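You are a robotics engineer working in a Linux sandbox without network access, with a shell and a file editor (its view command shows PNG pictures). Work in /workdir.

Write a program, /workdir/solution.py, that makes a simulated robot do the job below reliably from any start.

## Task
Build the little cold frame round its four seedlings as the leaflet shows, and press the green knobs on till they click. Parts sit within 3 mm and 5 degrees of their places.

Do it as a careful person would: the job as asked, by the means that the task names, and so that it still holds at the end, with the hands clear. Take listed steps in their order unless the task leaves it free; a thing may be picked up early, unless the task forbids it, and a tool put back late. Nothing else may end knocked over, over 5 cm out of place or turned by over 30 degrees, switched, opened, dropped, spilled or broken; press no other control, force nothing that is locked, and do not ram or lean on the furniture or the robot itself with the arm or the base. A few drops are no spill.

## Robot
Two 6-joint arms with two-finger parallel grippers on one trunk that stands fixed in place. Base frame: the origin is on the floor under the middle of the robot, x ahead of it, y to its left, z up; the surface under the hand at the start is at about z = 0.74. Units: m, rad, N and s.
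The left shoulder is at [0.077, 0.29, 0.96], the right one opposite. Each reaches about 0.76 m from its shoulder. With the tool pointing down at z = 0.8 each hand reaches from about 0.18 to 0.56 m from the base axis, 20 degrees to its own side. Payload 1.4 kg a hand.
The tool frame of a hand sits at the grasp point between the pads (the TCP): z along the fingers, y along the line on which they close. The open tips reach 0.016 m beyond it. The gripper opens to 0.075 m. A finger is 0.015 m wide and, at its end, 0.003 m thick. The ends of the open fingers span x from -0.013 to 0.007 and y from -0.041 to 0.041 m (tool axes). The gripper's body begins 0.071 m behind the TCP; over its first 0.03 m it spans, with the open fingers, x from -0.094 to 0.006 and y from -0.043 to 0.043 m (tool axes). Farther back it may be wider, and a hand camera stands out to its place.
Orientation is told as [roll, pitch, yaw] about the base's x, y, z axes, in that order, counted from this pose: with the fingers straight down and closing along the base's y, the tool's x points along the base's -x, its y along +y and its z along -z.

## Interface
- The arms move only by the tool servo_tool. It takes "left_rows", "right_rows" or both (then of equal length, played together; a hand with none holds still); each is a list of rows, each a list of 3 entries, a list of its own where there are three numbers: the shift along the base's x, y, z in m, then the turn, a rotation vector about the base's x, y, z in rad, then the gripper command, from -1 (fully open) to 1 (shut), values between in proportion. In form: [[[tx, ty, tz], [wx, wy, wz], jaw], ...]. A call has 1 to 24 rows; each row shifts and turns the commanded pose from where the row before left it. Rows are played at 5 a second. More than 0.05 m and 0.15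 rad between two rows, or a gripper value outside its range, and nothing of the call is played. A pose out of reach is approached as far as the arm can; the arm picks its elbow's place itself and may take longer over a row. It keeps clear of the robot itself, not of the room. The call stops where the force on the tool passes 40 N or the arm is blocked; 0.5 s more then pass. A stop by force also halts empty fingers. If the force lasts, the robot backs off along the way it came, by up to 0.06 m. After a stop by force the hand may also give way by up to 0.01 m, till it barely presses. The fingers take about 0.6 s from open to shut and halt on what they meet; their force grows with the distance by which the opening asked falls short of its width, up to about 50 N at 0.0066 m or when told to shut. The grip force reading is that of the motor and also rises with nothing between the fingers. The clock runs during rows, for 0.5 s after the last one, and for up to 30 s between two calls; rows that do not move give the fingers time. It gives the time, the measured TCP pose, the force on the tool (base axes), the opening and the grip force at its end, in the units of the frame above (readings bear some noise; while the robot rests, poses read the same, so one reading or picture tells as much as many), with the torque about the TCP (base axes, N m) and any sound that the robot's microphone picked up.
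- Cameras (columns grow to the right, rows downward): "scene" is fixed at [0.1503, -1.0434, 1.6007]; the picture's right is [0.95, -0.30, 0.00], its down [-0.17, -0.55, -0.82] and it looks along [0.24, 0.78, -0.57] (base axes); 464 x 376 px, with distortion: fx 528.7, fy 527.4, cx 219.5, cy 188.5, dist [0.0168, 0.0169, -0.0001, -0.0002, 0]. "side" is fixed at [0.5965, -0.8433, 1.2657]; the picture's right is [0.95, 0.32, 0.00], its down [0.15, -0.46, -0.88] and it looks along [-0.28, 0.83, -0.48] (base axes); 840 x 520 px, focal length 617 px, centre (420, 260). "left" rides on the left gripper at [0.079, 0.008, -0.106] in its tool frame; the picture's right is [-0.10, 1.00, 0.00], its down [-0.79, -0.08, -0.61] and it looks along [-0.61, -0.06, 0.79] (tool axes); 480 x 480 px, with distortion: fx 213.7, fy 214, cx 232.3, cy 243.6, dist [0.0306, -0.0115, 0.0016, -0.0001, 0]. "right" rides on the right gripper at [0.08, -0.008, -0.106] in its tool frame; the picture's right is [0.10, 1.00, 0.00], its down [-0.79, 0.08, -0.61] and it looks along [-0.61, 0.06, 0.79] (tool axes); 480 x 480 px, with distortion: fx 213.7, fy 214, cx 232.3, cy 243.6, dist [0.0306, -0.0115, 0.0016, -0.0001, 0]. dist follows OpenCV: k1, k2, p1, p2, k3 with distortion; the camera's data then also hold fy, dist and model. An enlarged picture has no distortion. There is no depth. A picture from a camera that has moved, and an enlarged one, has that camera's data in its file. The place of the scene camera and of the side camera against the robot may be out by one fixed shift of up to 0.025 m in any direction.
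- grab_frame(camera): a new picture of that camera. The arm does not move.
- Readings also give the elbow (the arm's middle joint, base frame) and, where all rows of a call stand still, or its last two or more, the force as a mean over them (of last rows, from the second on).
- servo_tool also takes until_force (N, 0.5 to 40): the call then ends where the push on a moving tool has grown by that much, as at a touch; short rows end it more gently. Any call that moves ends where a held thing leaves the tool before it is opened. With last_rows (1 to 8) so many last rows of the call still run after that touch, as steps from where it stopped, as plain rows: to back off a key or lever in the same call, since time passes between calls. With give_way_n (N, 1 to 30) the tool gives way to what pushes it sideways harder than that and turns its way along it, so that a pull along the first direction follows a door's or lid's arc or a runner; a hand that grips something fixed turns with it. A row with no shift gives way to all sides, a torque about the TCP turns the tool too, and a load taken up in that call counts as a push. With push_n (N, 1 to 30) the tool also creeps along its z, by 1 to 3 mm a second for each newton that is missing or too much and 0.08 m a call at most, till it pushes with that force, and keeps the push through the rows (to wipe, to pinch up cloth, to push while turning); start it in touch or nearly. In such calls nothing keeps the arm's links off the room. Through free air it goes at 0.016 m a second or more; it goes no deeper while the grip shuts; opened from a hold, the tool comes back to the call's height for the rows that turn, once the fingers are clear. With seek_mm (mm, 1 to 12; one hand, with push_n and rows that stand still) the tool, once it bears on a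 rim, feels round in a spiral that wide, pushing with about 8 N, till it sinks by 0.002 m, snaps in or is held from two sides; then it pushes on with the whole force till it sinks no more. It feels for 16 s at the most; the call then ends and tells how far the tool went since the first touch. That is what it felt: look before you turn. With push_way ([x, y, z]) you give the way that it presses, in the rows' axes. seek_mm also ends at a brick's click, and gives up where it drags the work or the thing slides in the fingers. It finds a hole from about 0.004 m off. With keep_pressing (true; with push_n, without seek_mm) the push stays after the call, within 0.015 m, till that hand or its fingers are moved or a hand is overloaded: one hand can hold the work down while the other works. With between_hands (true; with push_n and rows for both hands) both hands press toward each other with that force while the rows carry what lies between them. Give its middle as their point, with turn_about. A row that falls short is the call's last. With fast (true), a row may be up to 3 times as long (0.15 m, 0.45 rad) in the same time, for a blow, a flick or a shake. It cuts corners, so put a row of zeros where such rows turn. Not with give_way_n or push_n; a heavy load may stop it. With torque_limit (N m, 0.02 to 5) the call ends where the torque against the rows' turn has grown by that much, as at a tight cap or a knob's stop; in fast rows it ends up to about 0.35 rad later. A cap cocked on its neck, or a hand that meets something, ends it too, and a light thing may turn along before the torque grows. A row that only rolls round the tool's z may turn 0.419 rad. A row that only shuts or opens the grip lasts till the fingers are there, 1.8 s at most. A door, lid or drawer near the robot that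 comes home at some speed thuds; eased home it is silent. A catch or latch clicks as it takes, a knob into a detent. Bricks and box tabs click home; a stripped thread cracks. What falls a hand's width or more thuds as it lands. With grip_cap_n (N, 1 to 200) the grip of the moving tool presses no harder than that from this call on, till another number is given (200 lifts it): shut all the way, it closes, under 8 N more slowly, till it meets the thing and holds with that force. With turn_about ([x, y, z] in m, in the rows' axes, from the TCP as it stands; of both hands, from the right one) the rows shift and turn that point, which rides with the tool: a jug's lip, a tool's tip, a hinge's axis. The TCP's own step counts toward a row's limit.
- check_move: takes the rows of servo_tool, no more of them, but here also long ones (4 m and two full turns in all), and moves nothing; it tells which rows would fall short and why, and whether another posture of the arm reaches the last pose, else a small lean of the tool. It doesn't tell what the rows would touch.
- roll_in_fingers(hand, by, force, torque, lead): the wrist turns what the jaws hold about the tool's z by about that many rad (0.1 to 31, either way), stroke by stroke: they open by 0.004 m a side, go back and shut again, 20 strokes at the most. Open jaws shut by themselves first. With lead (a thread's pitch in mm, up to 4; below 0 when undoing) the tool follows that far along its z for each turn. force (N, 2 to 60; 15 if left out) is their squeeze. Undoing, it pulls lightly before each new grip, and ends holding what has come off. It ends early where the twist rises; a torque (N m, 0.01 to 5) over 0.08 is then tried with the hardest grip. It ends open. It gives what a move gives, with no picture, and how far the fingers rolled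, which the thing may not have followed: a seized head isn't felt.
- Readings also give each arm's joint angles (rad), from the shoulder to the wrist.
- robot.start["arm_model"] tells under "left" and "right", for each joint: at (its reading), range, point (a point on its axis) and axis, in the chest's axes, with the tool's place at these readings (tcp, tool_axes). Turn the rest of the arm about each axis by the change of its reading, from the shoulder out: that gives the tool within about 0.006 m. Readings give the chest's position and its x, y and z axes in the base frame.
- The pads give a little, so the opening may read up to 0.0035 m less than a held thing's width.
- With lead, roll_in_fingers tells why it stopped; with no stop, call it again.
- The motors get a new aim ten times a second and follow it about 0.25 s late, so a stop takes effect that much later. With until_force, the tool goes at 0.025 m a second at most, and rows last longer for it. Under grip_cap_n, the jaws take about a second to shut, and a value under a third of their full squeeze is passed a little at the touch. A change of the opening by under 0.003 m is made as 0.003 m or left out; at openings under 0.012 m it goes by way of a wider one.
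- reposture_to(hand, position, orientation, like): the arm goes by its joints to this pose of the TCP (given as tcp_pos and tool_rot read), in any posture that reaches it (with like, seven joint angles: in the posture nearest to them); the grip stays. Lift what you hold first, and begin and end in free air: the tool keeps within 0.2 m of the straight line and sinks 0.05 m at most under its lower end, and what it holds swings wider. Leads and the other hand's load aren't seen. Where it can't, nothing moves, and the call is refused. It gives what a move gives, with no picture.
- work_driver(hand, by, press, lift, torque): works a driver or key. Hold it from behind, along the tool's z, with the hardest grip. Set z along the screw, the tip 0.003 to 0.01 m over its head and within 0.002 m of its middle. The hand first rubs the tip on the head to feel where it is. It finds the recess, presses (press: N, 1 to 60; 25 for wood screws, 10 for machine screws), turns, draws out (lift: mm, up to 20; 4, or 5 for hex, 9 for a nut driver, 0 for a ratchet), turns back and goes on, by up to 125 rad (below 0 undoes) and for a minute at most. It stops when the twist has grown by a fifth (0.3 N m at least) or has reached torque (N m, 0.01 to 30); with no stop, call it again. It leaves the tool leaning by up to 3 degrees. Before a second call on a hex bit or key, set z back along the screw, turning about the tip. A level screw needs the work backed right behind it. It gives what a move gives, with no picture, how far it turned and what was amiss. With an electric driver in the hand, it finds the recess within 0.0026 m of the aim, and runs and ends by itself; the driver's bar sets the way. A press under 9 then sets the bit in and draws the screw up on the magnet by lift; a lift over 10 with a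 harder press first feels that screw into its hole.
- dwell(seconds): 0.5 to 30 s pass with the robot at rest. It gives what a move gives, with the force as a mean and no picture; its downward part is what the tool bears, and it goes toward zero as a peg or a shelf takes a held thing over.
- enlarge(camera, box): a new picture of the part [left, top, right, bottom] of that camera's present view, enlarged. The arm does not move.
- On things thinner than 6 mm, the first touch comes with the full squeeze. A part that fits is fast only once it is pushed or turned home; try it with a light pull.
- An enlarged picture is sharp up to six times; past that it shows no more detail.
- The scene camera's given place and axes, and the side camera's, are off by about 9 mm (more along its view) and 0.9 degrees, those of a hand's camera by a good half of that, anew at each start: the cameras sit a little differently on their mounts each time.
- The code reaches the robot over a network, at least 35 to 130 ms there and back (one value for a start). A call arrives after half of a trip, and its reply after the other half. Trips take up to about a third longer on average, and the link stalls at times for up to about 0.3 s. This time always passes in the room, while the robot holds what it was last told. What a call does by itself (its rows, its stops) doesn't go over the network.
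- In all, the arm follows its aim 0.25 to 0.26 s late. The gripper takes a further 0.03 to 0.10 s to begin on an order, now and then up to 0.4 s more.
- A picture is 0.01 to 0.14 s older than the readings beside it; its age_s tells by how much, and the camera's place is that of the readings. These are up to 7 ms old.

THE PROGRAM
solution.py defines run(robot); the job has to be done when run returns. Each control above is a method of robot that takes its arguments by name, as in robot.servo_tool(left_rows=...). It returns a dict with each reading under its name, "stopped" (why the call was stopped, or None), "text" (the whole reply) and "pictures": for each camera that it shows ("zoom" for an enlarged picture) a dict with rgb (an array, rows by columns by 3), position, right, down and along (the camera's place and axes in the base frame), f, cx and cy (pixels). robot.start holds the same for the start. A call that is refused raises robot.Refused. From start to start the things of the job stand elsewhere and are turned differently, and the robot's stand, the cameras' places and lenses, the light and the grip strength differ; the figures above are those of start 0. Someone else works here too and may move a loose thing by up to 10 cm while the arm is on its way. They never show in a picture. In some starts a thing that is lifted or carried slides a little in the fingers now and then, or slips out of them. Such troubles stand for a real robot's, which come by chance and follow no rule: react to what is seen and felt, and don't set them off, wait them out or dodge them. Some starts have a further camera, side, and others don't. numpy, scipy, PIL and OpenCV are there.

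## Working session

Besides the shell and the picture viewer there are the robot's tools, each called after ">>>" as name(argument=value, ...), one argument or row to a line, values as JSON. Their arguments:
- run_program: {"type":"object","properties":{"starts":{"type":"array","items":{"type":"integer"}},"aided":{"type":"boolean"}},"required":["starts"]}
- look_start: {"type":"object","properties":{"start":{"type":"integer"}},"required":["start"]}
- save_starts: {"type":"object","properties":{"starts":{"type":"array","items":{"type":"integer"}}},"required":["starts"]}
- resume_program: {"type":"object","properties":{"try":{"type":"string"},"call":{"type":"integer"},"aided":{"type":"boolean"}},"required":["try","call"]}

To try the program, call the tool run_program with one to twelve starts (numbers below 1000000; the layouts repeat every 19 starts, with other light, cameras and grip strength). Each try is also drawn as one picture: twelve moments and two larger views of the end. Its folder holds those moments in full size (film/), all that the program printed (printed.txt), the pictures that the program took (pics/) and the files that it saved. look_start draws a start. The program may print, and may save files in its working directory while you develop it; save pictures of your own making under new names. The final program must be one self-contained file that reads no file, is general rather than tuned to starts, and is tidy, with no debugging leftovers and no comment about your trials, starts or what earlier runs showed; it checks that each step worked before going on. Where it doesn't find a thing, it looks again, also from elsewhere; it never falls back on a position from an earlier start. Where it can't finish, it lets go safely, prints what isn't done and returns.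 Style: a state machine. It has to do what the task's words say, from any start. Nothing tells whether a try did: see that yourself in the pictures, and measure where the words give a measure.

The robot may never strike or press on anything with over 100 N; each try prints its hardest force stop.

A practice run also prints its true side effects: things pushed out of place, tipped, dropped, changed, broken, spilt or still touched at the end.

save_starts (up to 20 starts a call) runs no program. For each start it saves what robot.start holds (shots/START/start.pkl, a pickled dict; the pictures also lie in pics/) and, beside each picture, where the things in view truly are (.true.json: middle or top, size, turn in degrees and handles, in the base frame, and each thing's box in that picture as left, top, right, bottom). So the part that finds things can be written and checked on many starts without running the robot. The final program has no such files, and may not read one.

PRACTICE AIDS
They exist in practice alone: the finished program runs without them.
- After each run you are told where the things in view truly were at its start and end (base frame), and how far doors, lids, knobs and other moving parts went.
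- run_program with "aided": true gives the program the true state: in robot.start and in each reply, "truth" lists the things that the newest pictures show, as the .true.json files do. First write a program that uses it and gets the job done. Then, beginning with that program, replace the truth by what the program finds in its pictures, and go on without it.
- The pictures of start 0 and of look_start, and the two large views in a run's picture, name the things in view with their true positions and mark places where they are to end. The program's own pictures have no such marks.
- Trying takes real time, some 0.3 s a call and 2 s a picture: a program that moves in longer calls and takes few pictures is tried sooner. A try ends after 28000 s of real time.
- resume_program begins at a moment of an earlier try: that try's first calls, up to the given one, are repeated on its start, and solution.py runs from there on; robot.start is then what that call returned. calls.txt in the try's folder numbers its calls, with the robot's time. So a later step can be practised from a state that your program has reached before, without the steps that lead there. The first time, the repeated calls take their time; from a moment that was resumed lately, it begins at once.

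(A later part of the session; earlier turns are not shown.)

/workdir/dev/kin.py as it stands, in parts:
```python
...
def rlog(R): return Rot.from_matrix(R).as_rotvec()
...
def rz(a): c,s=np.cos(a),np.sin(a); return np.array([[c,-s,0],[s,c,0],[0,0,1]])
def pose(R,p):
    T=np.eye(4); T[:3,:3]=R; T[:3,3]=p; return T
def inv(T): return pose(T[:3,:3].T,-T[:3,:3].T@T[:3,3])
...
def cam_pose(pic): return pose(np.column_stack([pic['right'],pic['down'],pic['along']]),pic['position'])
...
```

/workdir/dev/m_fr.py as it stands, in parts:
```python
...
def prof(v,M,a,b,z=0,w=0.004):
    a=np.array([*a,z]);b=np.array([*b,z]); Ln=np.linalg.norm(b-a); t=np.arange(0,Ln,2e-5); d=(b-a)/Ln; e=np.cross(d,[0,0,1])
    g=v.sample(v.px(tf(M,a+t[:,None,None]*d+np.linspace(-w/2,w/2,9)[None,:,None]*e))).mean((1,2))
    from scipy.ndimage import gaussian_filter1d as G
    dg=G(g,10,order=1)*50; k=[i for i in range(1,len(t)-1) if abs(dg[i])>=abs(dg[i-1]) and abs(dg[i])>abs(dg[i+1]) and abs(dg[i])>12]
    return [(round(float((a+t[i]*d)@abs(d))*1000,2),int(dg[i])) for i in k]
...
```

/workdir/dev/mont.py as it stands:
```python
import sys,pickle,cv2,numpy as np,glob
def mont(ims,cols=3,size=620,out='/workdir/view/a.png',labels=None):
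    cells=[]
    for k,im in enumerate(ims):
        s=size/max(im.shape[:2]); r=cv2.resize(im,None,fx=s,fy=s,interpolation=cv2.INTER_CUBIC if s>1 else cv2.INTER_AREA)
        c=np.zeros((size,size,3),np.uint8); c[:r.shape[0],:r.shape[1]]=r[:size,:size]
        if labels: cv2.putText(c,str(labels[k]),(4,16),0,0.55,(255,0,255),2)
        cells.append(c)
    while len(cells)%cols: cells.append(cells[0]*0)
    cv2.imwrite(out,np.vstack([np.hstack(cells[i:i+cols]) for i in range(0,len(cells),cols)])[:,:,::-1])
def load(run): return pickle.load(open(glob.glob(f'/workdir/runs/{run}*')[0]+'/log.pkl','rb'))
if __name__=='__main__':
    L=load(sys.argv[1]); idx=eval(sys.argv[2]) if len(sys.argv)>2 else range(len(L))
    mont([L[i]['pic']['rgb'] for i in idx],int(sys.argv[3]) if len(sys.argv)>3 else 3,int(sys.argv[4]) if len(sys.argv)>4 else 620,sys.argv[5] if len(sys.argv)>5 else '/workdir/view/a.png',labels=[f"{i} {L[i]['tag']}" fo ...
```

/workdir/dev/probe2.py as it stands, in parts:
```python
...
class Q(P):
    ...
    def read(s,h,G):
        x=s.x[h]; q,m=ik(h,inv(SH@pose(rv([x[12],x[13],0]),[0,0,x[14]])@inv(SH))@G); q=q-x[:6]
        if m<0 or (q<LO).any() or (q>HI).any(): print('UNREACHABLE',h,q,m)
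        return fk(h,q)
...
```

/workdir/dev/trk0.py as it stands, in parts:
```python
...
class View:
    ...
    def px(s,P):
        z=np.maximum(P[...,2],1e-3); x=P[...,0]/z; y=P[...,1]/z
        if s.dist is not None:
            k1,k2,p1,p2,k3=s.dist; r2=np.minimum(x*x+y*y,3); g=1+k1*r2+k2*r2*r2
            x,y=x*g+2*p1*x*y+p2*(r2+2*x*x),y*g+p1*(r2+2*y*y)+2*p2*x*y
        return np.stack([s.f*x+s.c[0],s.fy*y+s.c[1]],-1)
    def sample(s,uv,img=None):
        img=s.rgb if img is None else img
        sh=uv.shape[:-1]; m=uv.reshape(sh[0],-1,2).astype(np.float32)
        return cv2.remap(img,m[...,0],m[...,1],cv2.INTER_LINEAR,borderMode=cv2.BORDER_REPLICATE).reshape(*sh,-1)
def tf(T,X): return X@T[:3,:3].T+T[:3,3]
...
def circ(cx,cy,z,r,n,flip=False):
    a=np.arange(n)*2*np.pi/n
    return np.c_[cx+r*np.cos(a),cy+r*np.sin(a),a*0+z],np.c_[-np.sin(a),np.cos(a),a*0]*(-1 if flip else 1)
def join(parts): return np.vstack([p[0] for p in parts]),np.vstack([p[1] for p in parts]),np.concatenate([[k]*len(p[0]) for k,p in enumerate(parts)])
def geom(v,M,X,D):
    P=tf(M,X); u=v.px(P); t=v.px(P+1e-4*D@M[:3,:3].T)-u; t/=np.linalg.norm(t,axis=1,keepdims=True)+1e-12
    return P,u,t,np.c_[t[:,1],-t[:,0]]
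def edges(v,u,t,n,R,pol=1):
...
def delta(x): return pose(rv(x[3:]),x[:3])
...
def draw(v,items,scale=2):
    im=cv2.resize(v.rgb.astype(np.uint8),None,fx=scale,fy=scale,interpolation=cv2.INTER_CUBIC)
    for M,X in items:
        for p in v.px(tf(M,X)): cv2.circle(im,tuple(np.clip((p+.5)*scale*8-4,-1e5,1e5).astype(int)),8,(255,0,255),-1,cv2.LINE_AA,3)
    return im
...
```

View /workdir/view/a.png

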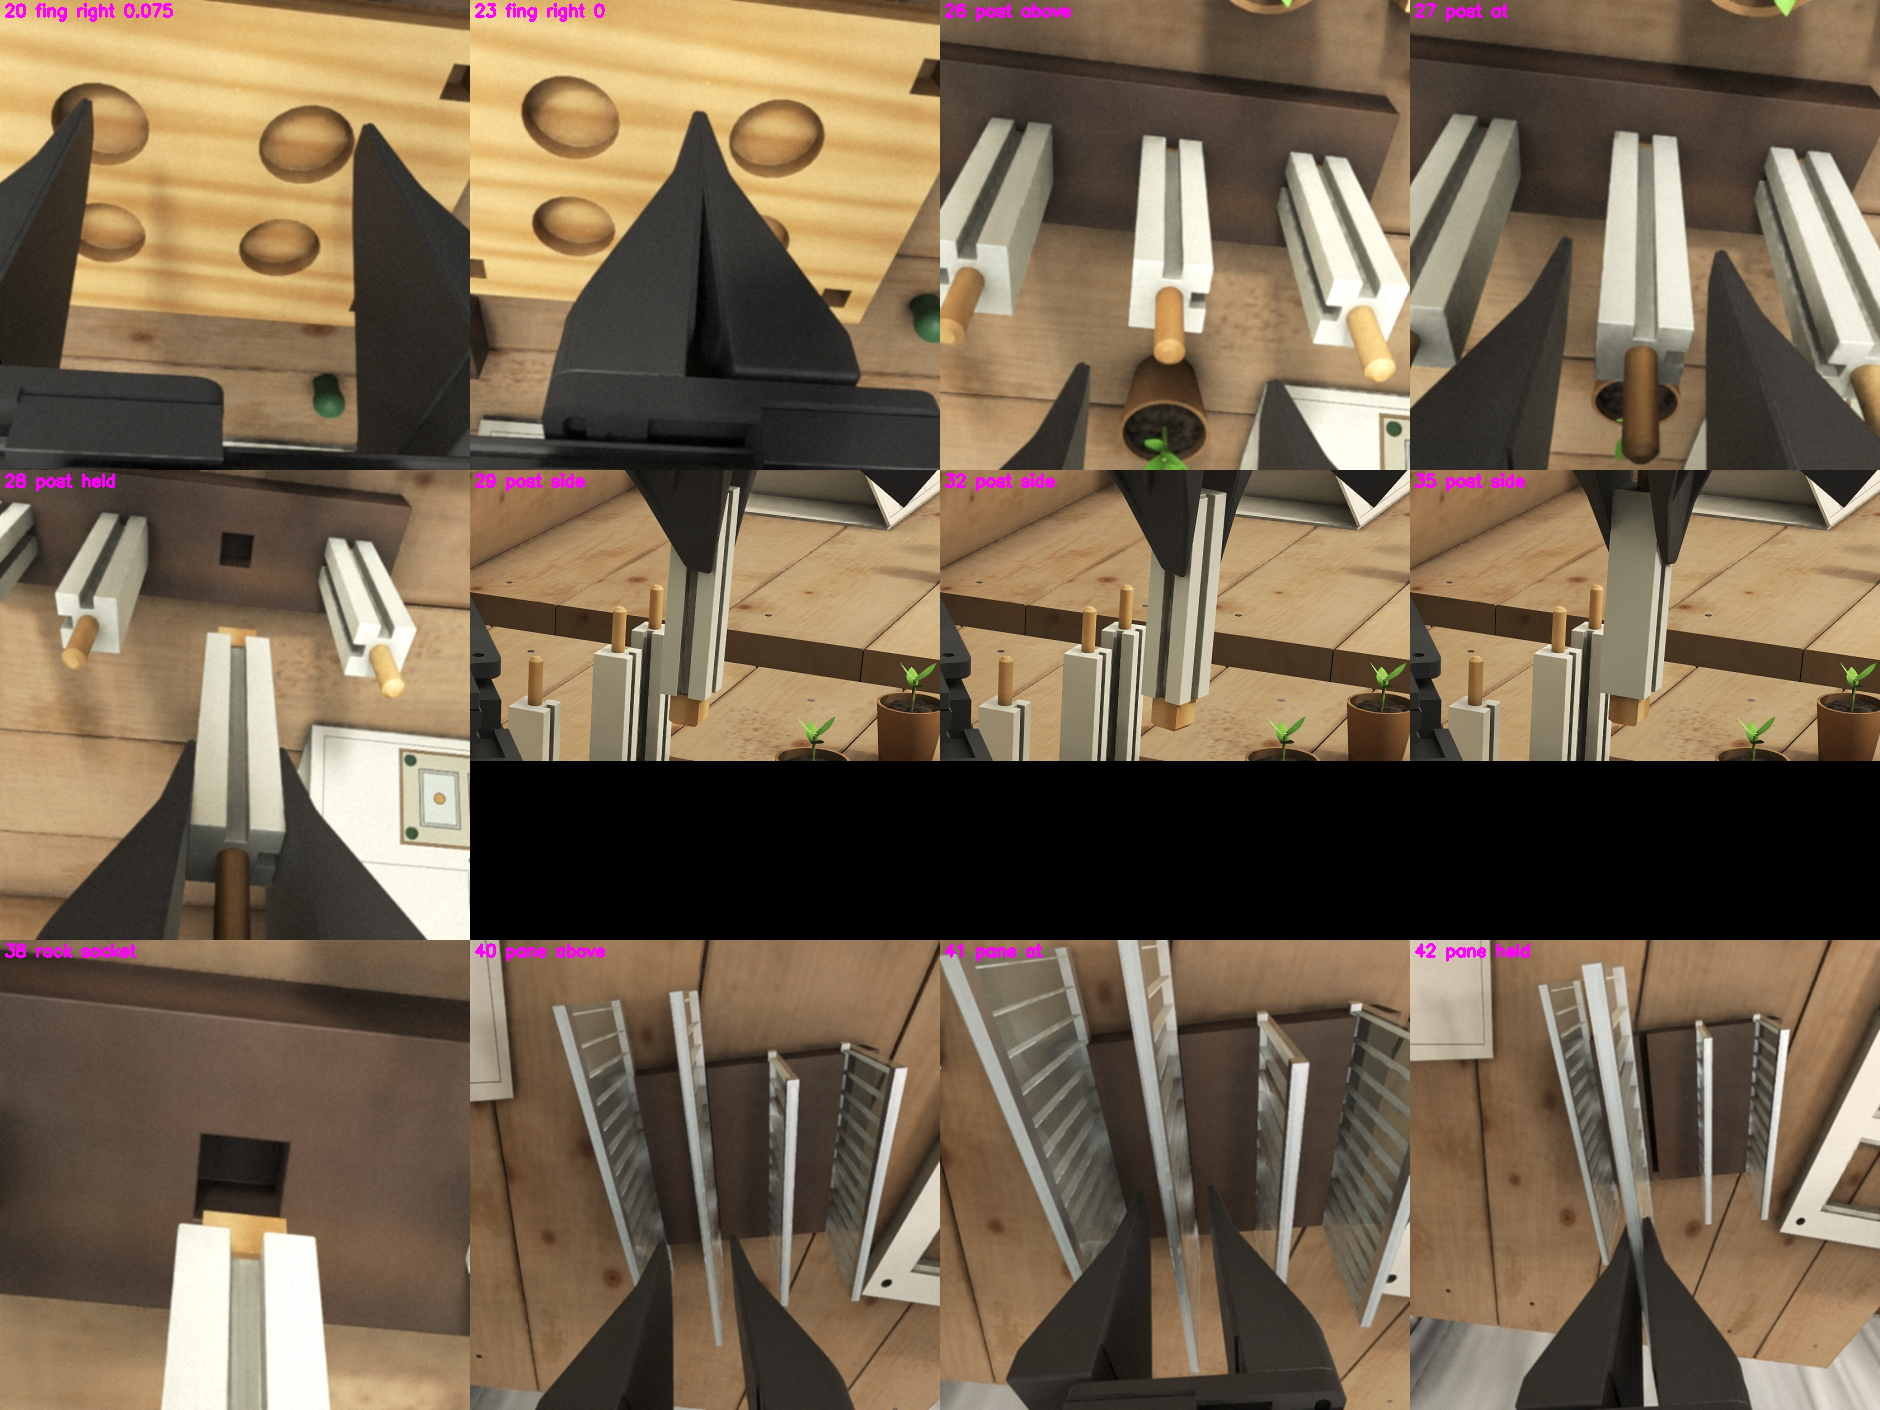

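View /workdir/view/b.png

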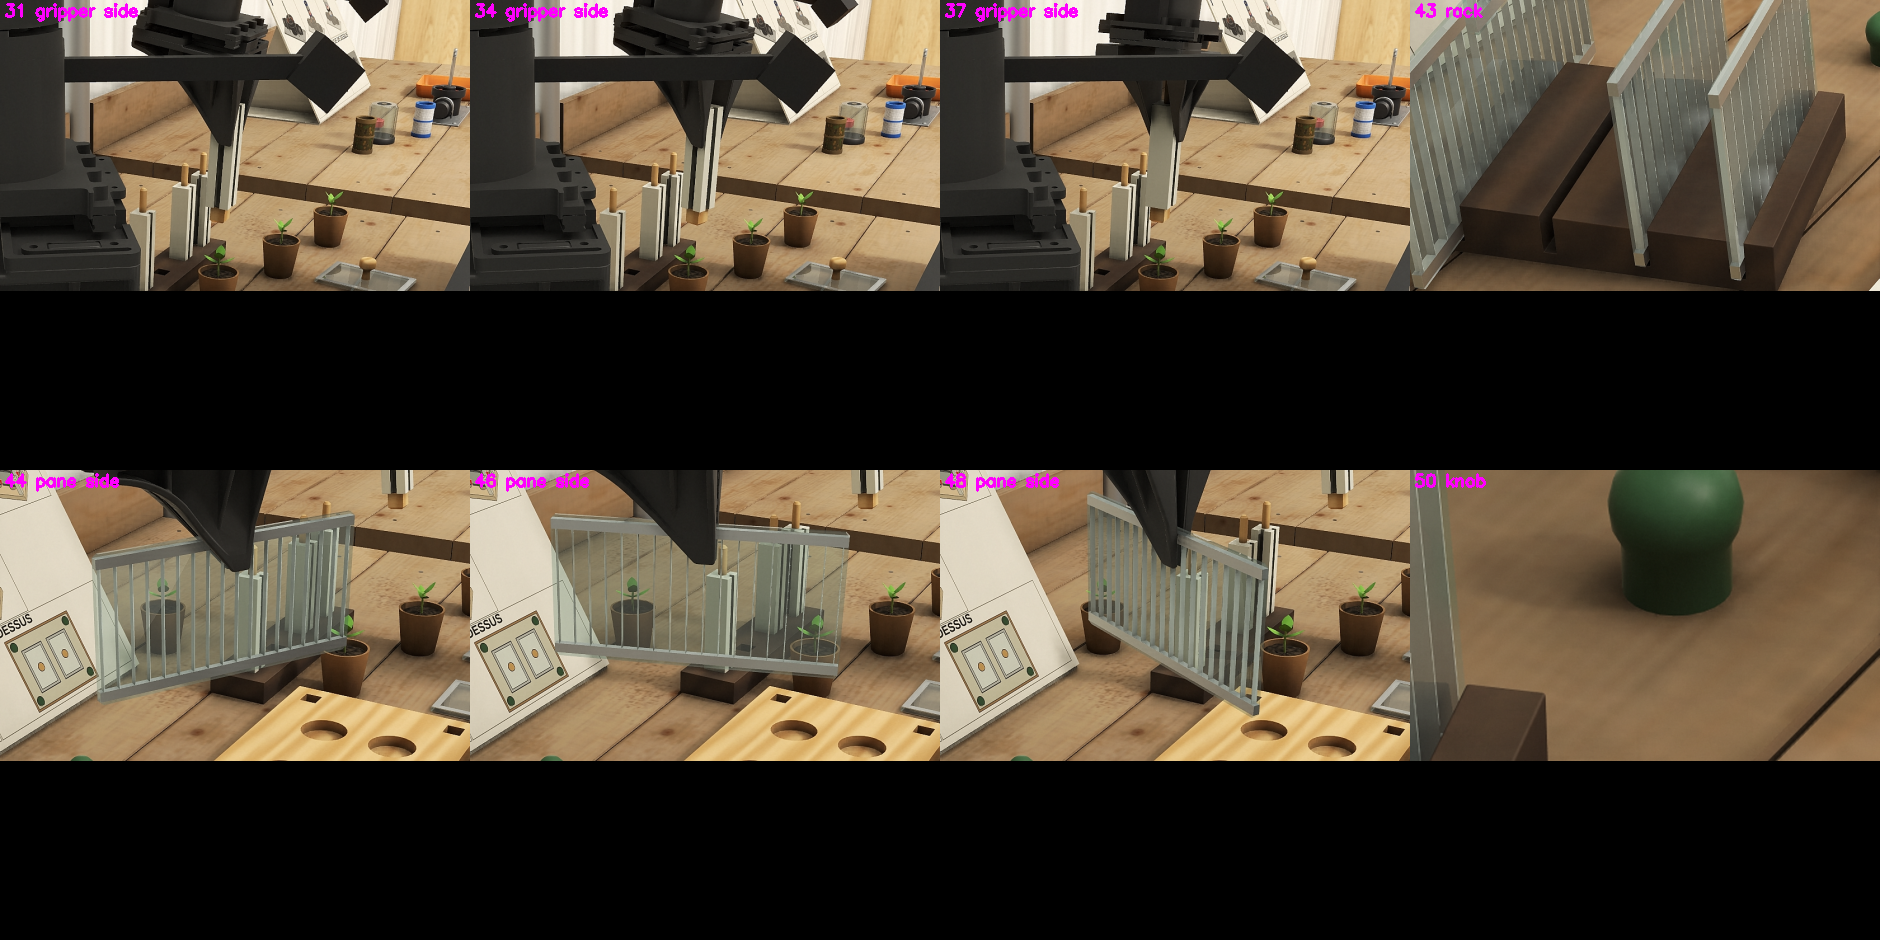

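```bash
cd /workdir/dev; python3 -c "
from mont import *
L=load('007'); g=lambda i:L[i]['pic']['rgb']
mont([g(35)[330:500,250:420],g(32)[330:500,320:490],g(35)[170:340,160:330],g(46)[60:230,100:270],g(46)[240:410,580:750],g(48)[300:470,470:640]],3,480)
"
```

```text
(no output)
```

View /workdir/view/a.png

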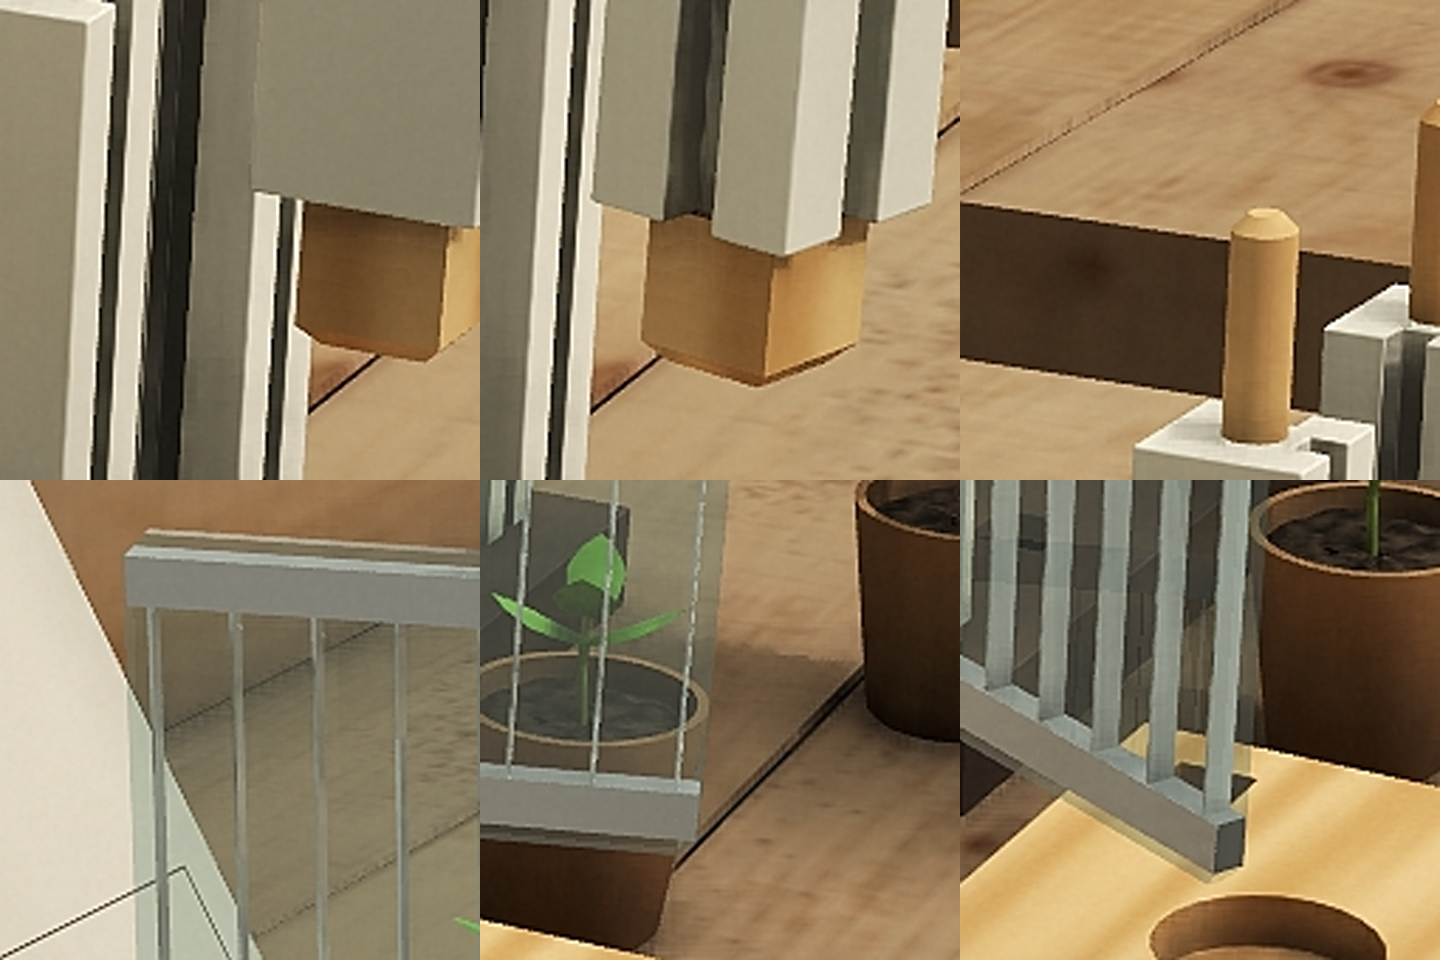

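```bash
cd /workdir/dev; cat > m_fing.py <<'EOF'
from trk0 import *; from mont import *
np.set_printoptions(precision=1,suppress=True,linewidth=170)
L=load('007')
for h,I in(('left',[14,15,16,17]),('right',[20,21,22,23])):
    Tt,Tc=L[I[0]]['pic']['est'][h]; C=inv(Tt)@Tc; print(h,C[:3,3]*1000)
    Rc=C[:3,:3]; W=[.075,.04,.02,0]
    for phi in np.radians(np.r_[28:34:.5,34:50:1.5]):
        d=np.array([-np.sin(phi),0,np.cos(phi)]); s=np.arange(-.45,.45,.0002); rows=[]
        for i,w in zip(I,W):
            v=View(L[i]['pic']); uv=v.px((d+s[:,None]*[0,1,0])@Rc); g=v.sample(uv[None])[0]
            inside=(uv>1).all(1)&(uv<478).all(1)
            m=(g[:,0]-g[:,2]<40)&(g[:,0]<125)&inside; k=np.flatnonzero(np.diff(m.astype(int)))
            e=s[k]; ok=inside[k]&inside[k+1]
            rows.append((w,e,ok))
        res=[]
        for nm,j,sg in(('outL',0,-1),('outR',-1,1),('inL',1,-1),('inR',-2,1)):
            pts=[(w,e[j]) for w,e,ok in rows if len(e)==(4 if w else 2) and ok[j] and (w or nm[0]=='o')]
            if len(pts)>=2+(phi<.7):
                a,b=np.polyfit([p[0]/2*sg for p in pts],[p[1] for p in pts],1); rho=1/a
                X=C[:3,3]+rho*(d+b*np.array([0,1,0])); res.append(f'{nm} {X*1000}')
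        if res: print('%.1f'%np.degrees(phi),*res)
EOF
python3 m_fing.py
```

```text
left [  80.4   11.8 -104.8]
33.0 outL [ 6.9 -3.   8.3] outR [7.6 2.7 7.2] inL [ 0.6 -1.3 18. ] inR [ 2.3 -0.2 15.5]
33.5 outL [ 6.9 -3.4  6.2] outR [7.3 3.1 5.6] inL [-0.7 -1.2 17.7] inR [ 0.7 -0.2 15.5]
34.0 outL [ 6.8 -3.8  4.2] outR [7.2 3.5 3.6] inL [-2.9 -1.4 18.6] inR [-0.9 -0.2 15.7]
35.5 outL [ 7.  -4.9 -1.9] outR [ 7.2  4.6 -2.3] inL [-7.2 -1.3 17.9] inR [-5.7 -0.2 15.8]
37.0 outL [ 6.9 -5.8 -7.3] outR [ 7.3  5.6 -7.9] inL [-9.1 -1.1 13.9] inR [-7.8  0.  12.1]
38.5 outL [  9.3  -6.  -15.5] outR [  9.4   6.4 -15.6]
40.0 outL [  9.3  -7.7 -20.2] outR [  9.6   8.2 -20.5]
41.5 outL [  9.3  -9.5 -24.5] outR [  9.6  10.1 -24.8] inL [-16.2  -0.8   4.4] inR [-15.7   0.3   3.7]
43.0 outL [  5.1 -13.7 -24.1] outR [  4.9  12.9 -23.9] inL [-20.2  -1.2   3.1] inR [-21.4   0.4   4.4]
44.5 outL [  5.  -15.4 -28.1] outR [  5.1  14.6 -28.3] inL [-21.8  -1.1  -0.8] inR [-23.6   0.7   1. ]
46.0 outL [ 11.8 -13.5 -38.6] outR [  2.5  17.3 -29.6]
47.5 outL [ 13.  -14.4 -43. ] outR [ 11.8  16.3 -42. ]
49.0 outL [ 13.6 -15.5 -46.7] outR [ 13.6  17.3 -46.7]
right [  76.6  -10.2 -105.9]
33.0 outL [10.8 -4.  -4.5] outR [7.8 3.5 0.1]
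33.5 outL [ 9.2 -4.3 -4. ] outR [ 7.9  3.9 -2. ] inL [-2.9 -0.4 14.2] inR [-3.9  0.9 15.7]
34.0 outL [ 8.3 -4.7 -4.6] outR [ 8.   4.2 -4.1] inL [-4.3 -0.5 14.1] inR [-5.5  1.  15.9]
35.5 outL [ 7.3 -5.7 -8.7] outR [ 7.9  5.3 -9.6] inL [-7.8 -0.6 12.4] inR [-8.   0.8 12.7]
37.0 outL [  9.8  -6.5 -17.3] outR [ 10.    5.6 -17.5]
38.5 outL [  9.3  -8.2 -21.2] outR [ 10.3   7.1 -22.6]
40.0 outL [  9.3 -10.1 -25.6] outR [ 10.    9.1 -26.5]
41.5 outL [  9.4 -11.7 -30. ] outR [ 10.3  10.7 -30.9] inL [-24.4  -1.4   8.3] inR [-19.1   1.1   2.3]
43.0 outL [  9.6 -13.4 -34. ] outR [ 10.   12.5 -34.5] inL [-28.   -1.6   6.3] inR [-21.1   1.   -1.1]
44.5 outL [ 12.9 -14.5 -41.1] outR [ 11.6  13.5 -39.7]
46.0 outL [ 13.9 -15.8 -45.3] outR [ 13.6  13.9 -45.1]
47.5 outL [ 12.7 -17.3 -47.4] outR [ 13.8  15.1 -48.4]
49.0 outL [ 12.7 -18.5 -50.3] outR [ 13.8  16.4 -51.3]
```

```bash
cd /workdir/dev; cat > pfit.py <<'EOF'
from trk0 import *; from mont import *
from scipy.optimize import least_squares
from scipy.spatial import ConvexHull
np.set_printoptions(precision=2,suppress=True,linewidth=170)
def seg(a,b,n=12):
    a=np.array(a,float);b=np.array(b,float); t=np.linspace(.1,.9,n)[:,None]; return a+t*(b-a),np.tile((b-a)/np.linalg.norm(b-a),(n,1))
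def poly(P,n=8,closed=True): 
    P=list(P); return [seg(a,b,n) for a,b in zip(P,P[1:]+(P[:1] if closed else []))]
def boxp(c,h): return np.array([[c[0]+a*h[0],c[1]+b*h[1],c[2]+d*h[2]] for a in(-1,1) for b in(-1,1) for d in(-1,1)])
def boxe(c,h,n=10):
    P=boxp(c,h); return [seg(P[i],P[j],n) for i in range(8) for j in range(i) if bin(i^j).count('1')==1]
def lathe(prof,C,n=10):
    out=[]
    for (z0,r0),(z1,r1) in zip(prof,prof[1:]):
        t=np.linspace(.1,.9,n); z=z0+t*(z1-z0); r=r0+t*(r1-r0); k=-(r1-r0)/(z1-z0)
        c=(r+k*(z-C[2]))/np.hypot(C[0],C[1]); a0=np.arctan2(C[1],C[0])
        for s in(-1,1):
            a=a0+s*np.arccos(np.clip(c,-.999,.999)); X=np.c_[r*np.cos(a),r*np.sin(a),z]; N=np.c_[np.cos(a),np.sin(a),a*0+k]; D=np.cross(N,X-C); out.append((X,D/np.linalg.norm(D,axis=1)[:,None]))
    return out
def lathep(prof): return np.array([[r*np.cos(a),r*np.sin(a),z] for z,r in prof for a in np.arange(24)*np.pi/12])
def hidden(X,C,solids):
    h=np.zeros(len(X),bool)
    for P in solids:
        E=ConvexHull(P).equations; a=X@E[:,:3].T+E[:,3]+2e-4; b=(C-X)@E[:,:3].T
        with np.errstate(all='ignore'): t=-a/b
        h|=np.where(b<0,t,0).max(1).clip(0)<np.where(b>0,t,1).min(1).clip(None,1)
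    return h
def pfit(model,p0,items,sig,radii=(10,6,4,3,2,2),psig=3.,free=(0,1,2,3,4,5),mask=None,crs=0):
    names=list(p0); p=np.array([p0[k] for k in names],float); Ms=[M for v,M in items]; M0=list(Ms)
    mk=lambda p,M,i: model(type('P',(),dict(zip(names,p/1000))),inv(M)[:3,3],i)
    if crs:
        for i,(v,_) in enumerate(items):
            parts,solids=mk(p,Ms[i],i); X,D,g=join(parts); ok=~hidden(X,inv(Ms[i])[:3,3],solids); X=X[ok];D=D[ok]
            gi=cv2.GaussianBlur(v.rgb,(0,0),1.5); Gx=cv2.Sobel(gi,-1,1,0)/8; Gy=cv2.Sobel(gi,-1,0,1)/8
            P,u,t,n=geom(v,Ms[i],X,D); s=np.arange(-crs,crs+1,2); S=np.array([(a,b) for a in s for b in s])
            uu=u[None]+S[:,None]; sc=np.clip(np.linalg.norm(v.sample(uu,Gx)*n[:,:1]+v.sample(uu,Gy)*n[:,1:],axis=2),0,12).mean(1); b=S[sc.argmax()]
            Ms[i]=pose(np.eye(3),[b[0]*P[:,2].mean()/v.f,b[1]*P[:,2].mean()/v.f,0])@Ms[i]
    for R in radii:
        obs=[]
        for i,((v,_),M) in enumerate(zip(items,Ms)):
            parts,solids=mk(p,M,i); X,D,g=join(parts); P,u,t,n=geom(v,M,X,D); off,st=edges(v,u,t,n,R,0)
            k=(np.sqrt(st)*np.exp(-.5*(off/R*1.3)**2)).argmax(1); j=np.arange(len(k)); off=off[j,k]; st=st[j,k]
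            ok=(st>3)&(u>3).all(1)&(u[:,0]<v.W-4)&(u[:,1]<v.H-4)&~hidden(X,inv(M)[:3,3],solids)
            if mask: ok&=mask(i,X,u)
            obs.append((ok,u+off[:,None]*n,n))
        def f(x):
            r=[]
            for i,((v,_),M,(ok,tg,n)) in enumerate(zip(items,Ms,obs)):
                Mi=M@delta(x[len(p)+6*i:][:6]/1000); X=join(mk(x[:len(p)],M,i)[0])[0]; e=((tg-v.px(tf(Mi,X)))*n).sum(1)[ok]; s=R/4
                r.append(np.sign(e)*np.sqrt(np.log1p((e/s)**2))*s/.5); E=inv(M0[i])@Mi; r.append(np.r_[E[:3,3],rlog(E[:3,:3])]/sig)
            return np.concatenate(r+[(x[:len(p)]-[p0[k] for k in names])/psig])
        x=least_squares(f,np.r_[p,np.zeros(6*len(Ms))],max_nfev=8,diff_step=None).x; p=x[:len(p)]; Ms=[M@delta(x[len(p)+6*i:][:6]/1000) for i,M in enumerate(Ms)]
    print({k:round(float(a),2) for k,a in zip(names,p)})
    return [draw(v,[(M,join(mk(p,M,i)[0])[0][o[0]])],2) for i,((v,_),M,o) in enumerate(zip(items,Ms,obs))],Ms
def hv(e):
    return View(e['pic'],e['pic']['est'][e['cam']][1] if e['cam'] in('left','right') and 'est' in e['pic'] else None)
EOF
cat > m_post.py <<'EOF'
from pfit import *
L=load('007')
def post(p,C,i):
    w=.011; g=p.g/2; d=w-p.d; H=p.H
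    O=[(-w,-w),(w,-w),(w,-g),(d,-g),(d,g),(w,g),(w,w),(g,w),(g,d),(-g,d),(-g,w),(-w,w)]
    parts=[seg((*o,0),(*o,H),20) for o in O]+poly([(*o,H) for o in O],5)+poly([(*o,0) for o in O],5)
    top=.134-p.tl; prof=[(H,p.r),(top-p.c,p.r)]
    parts+=lathe(prof,C)+[circ(0,0,top-p.c,p.r,16),circ(0,0,top,p.r-p.c2,12)]
    t=p.t/2; sq=lambda a,z:[(-a,-a,z),(a,-a,z),(a,a,z),(-a,a,z)]
    if i>=2: parts+=poly(sq(t,-p.tl+p.tc),8)+poly(sq(t-p.tc2,-p.tl),8)+[seg(a,b,8) for a,b in zip(sq(t,0),sq(t,-p.tl+p.tc))]
    def bx(x0,x1,y0,y1): return boxp([(x0+x1)/2,(y0+y1)/2,H/2],[(x1-x0)/2,(y1-y0)/2,H/2])
    sol=[bx(-w,d,-w,d),bx(-w,w,-w,-g),bx(-w,-g,-w,w),bx(g,w,g,w),lathep(prof+[(top,p.r-p.c2)]),np.array(sq(t,0)+sq(t,-p.tl+p.tc)+sq(t-p.tc2,-p.tl))]
    return parts,sol
items=[]
for i in(26,27):
    v=hv(L[i]); items.append((v,inv(v.T)@pose(rz(np.radians(89)),[.495,-.174,.762])))
Tt=L[27]['pic']['est']['right'][0]; held=inv(Tt)@pose(rz(np.radians(89)),[.495,-.174,.762])
for i in(28,38,29,32,35):
    v=hv(L[i]); items.append((v,inv(v.T)@L[i]['pic']['est']['right'][0]@held))
def mask(i,X,u): return X[:,2]<(1 if i<3 else .058)
ims,Ms=pfit(post,dict(g=5.4,d=5.5,H=92,tl=15,r=4,c=2,c2=2,t=14,tc=1.5,tc2=1.5),items,np.array([.01,.01,.01,.03,.03,.03]),mask=mask,crs=50)
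mont([ims[0],ims[1],ims[2],ims[3],ims[5][300:1000,500:1200],ims[6][300:1000,300:1000]],3,560)
EOF
time python3 m_post.py
```

```text
{'g': 5.32, 'd': 5.11, 'H': 91.42, 'tl': 13.49, 'r': 3.98, 'c': 3.82, 'c2': 2.09, 't': 14.25, 'tc': 0.12, 'tc2': 0.19}
real	0m22.756s
user	0m26.969s
sys	0m0.294s
```

View /workdir/view/a.png

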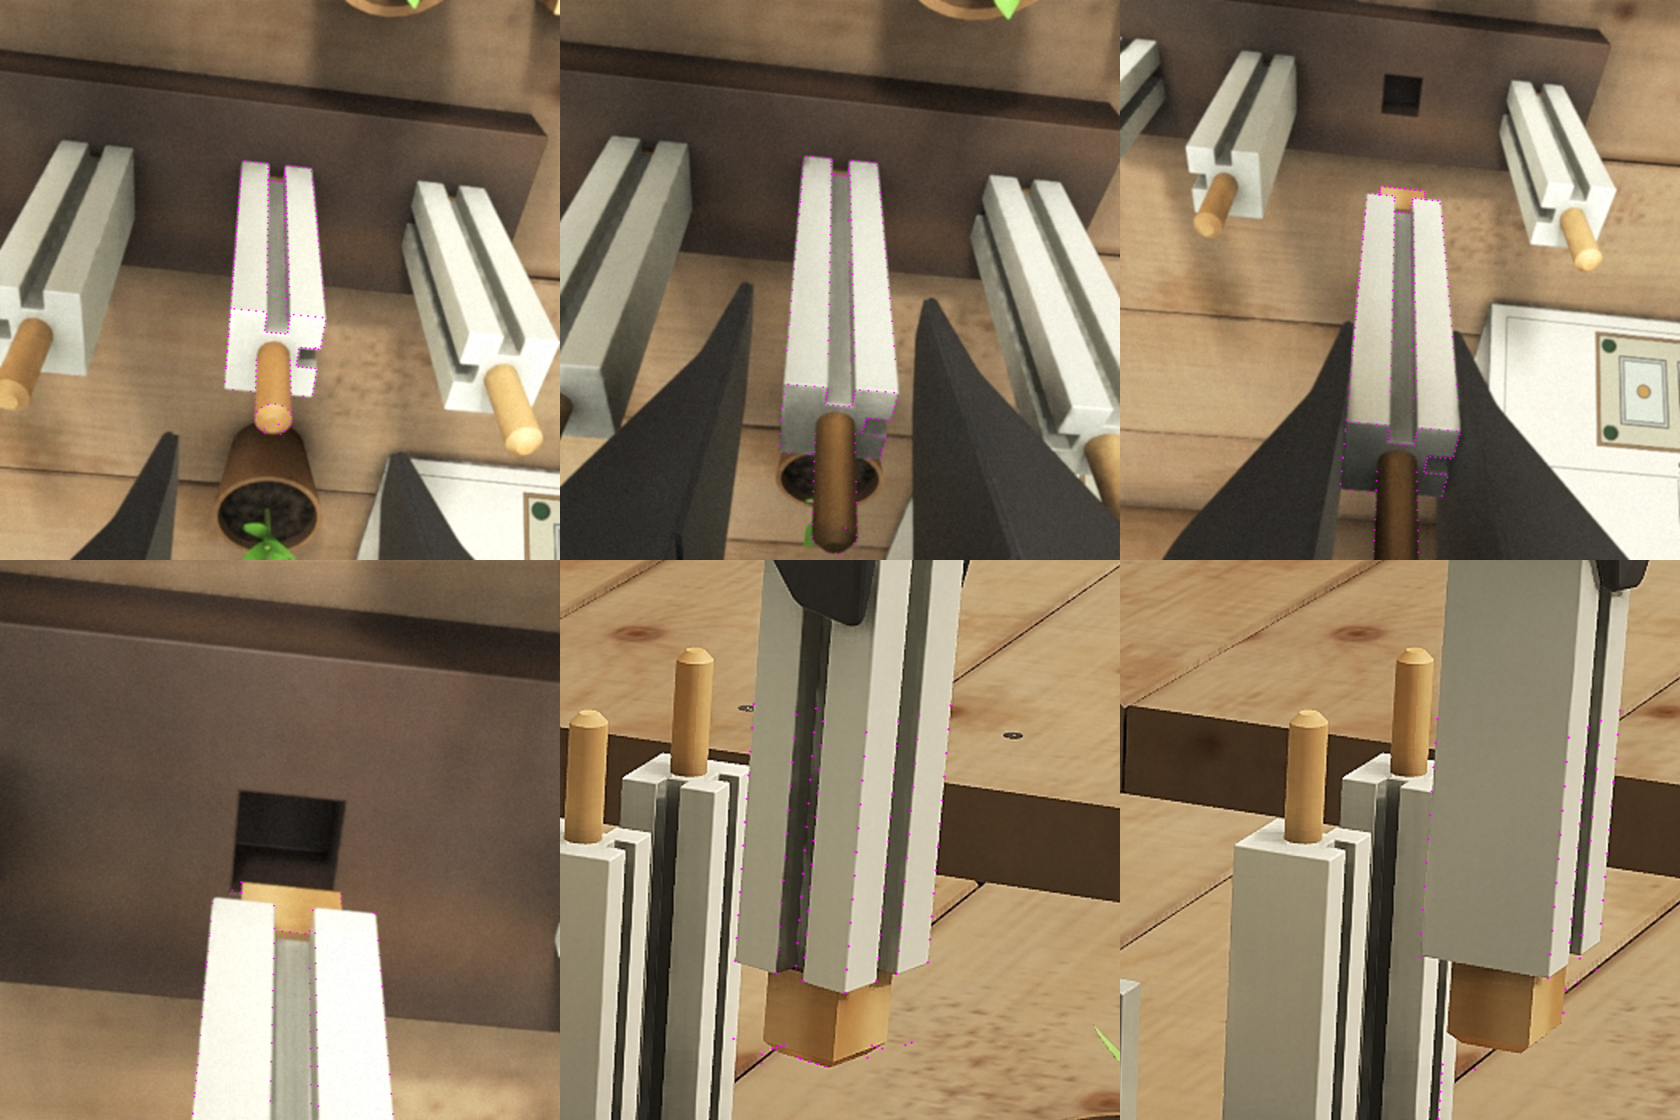

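```bash
cd /workdir/dev; python3 - <<'EOF'
import re
s=open('m_post.py').read()
s=s.replace("for i in(28,38,29,32,35):","for i in(28,38):").replace("top=.134-p.tl","top=p.top").replace("-p.tl","-.015").replace("tl=15","top=119").replace("if i>=2:","if i in(2,3):")
s=s.replace("def mask(","""L5=load('005'); E=inv(cam_pose(L[26]['pic']))@L[26]['pic']['est']['right'][1]
for i in(6,7):
  for yaw,c in((89,[.495,-.174,.762]),(179,[.496,-.118,.762])):
    v=View(L5[i]['pic']); items.append((v,inv(v.T@E)@pose(rz(np.radians(yaw)),c)))
def mask(""").replace("(1 if i<3 else .058)","1").replace("crs=50","crs=24")
s=s[:s.index("mont([")]+"mont(ims[4:],4,400)\n"
open('m_post.py','w').write(s)
EOF
python3 m_post.py
cat > m_rest.py <<'EOF'
from pfit import *
L=load('007'); L5=load('005'); S=np.array([.01,.01,.003,.01,.01,.03])
E={h:inv(cam_pose(L[i]['pic']))@L[i]['pic']['est'][h][1] for h,i in(('right',26),('left',40))}
def v5(i):
    v=View(L5[i]['pic'])
    if L5[i]['cam'] in E: v.T=v.T@E[L5[i]['cam']]
    return v
out=[]
def pot(p,C,i):
    prof=[(0,p.rb),(p.h,.023)]
    return lathe(prof,C,20)+[circ(0,0,0,p.rb,40),circ(0,0,p.h,.023,60),circ(0,0,p.h,p.ri,60)],[lathep(prof)]
it=[(v,inv(v.T)@pose(np.eye(3),[*c,.74])) for v,c in((v5(10),(.385,-.286)),(v5(22),(.415,-.152)),(v5(7),(.616,-.165)),(v5(23),(.415,-.152)))]
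ims,_=pfit(pot,dict(rb=17.5,h=42,ri=21),it,np.array([.02,.02,.02,.01,.01,.03]),crs=70); out+=ims
def prack(p,C,i):
    c=[0,0,-.011];h=[p.a/2,p.b/2,.011]
    parts=boxe(c,h,25); sol=[boxp(c,h)]
    for y in(-.084,-.028,.028,.084):
        sol.append(boxp([0,y,.046],[.011,.011,.046])); parts+=boxe([0,y,.046],[.011,.011,.046],6)
    return parts,sol
R=pose(rz(np.radians(-1)),[.4948,-.202,.762])
it=[(v,inv(v.T)@R) for v in(v5(5),v5(6),v5(22),v5(23),hv(L[26]))]
ims,_=pfit(prack,dict(a=50,b=224),it,np.array([.02,.02,.02,.01,.01,.03]),crs=50,radii=(14,10,6,4,3,2)); out+=ims[:4]
def rack(p,C,i):
    c=[0,0,-p.h/2];h=[p.a/2,p.b/2,p.h/2]
    parts=boxe(c,h,25); sol=[boxp(c,h)]
    for y,l in((-.06,.117),(-.02,.117),(.02,.177),(.06,.177)):
        Rr=pose(rx(p.lean),[0,y,-.016])
        for z in(p.z1,p.z0):
            sol.append(tf(Rr,boxp([0,0,z],[l/2,p.t/2,p.s/2]))); parts+=[(tf(Rr,X),D@Rr[:3,:3].T) for X,D in boxe([0,0,z],[l/2,p.t/2,p.s/2],8)]
    return parts,sol
R=pose(rz(np.radians(-73)),[.4838,.318,.762])
it=[(v,inv(v.T)@R) for v in(v5(15),v5(17),hv(L[40]),v5(20))]
ims,_=pfit(rack,dict(a=110,b=144,h=22,z1=88,z0=4.5,t=4.2,s=6,lean=30),it,np.array([.02,.02,.02,.01,.01,.03]),crs=50,radii=(14,10,6,4,3,2),psig=10); out+=ims
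mont(out,4,460,'../view/b.png')
EOF
python3 m_rest.py
```

```text
{'g': 5.3, 'd': 5.02, 'H': 90.66, 'top': 118.12, 'r': 4.01, 'c': 2.13, 'c2': 1.99, 't': 14.06, 'tc': 1.96, 'tc2': 1.5}
{'rb': 17.21, 'h': 42.89, 'ri': 20.87}
{'a': 55.85, 'b': 219.92}
{'a': 111.99, 'b': 150.77, 'h': 20.55, 'z1': 92.76, 'z0': 6.24, 't': 4.18, 's': 0.3, 'lean': 13.17}
```

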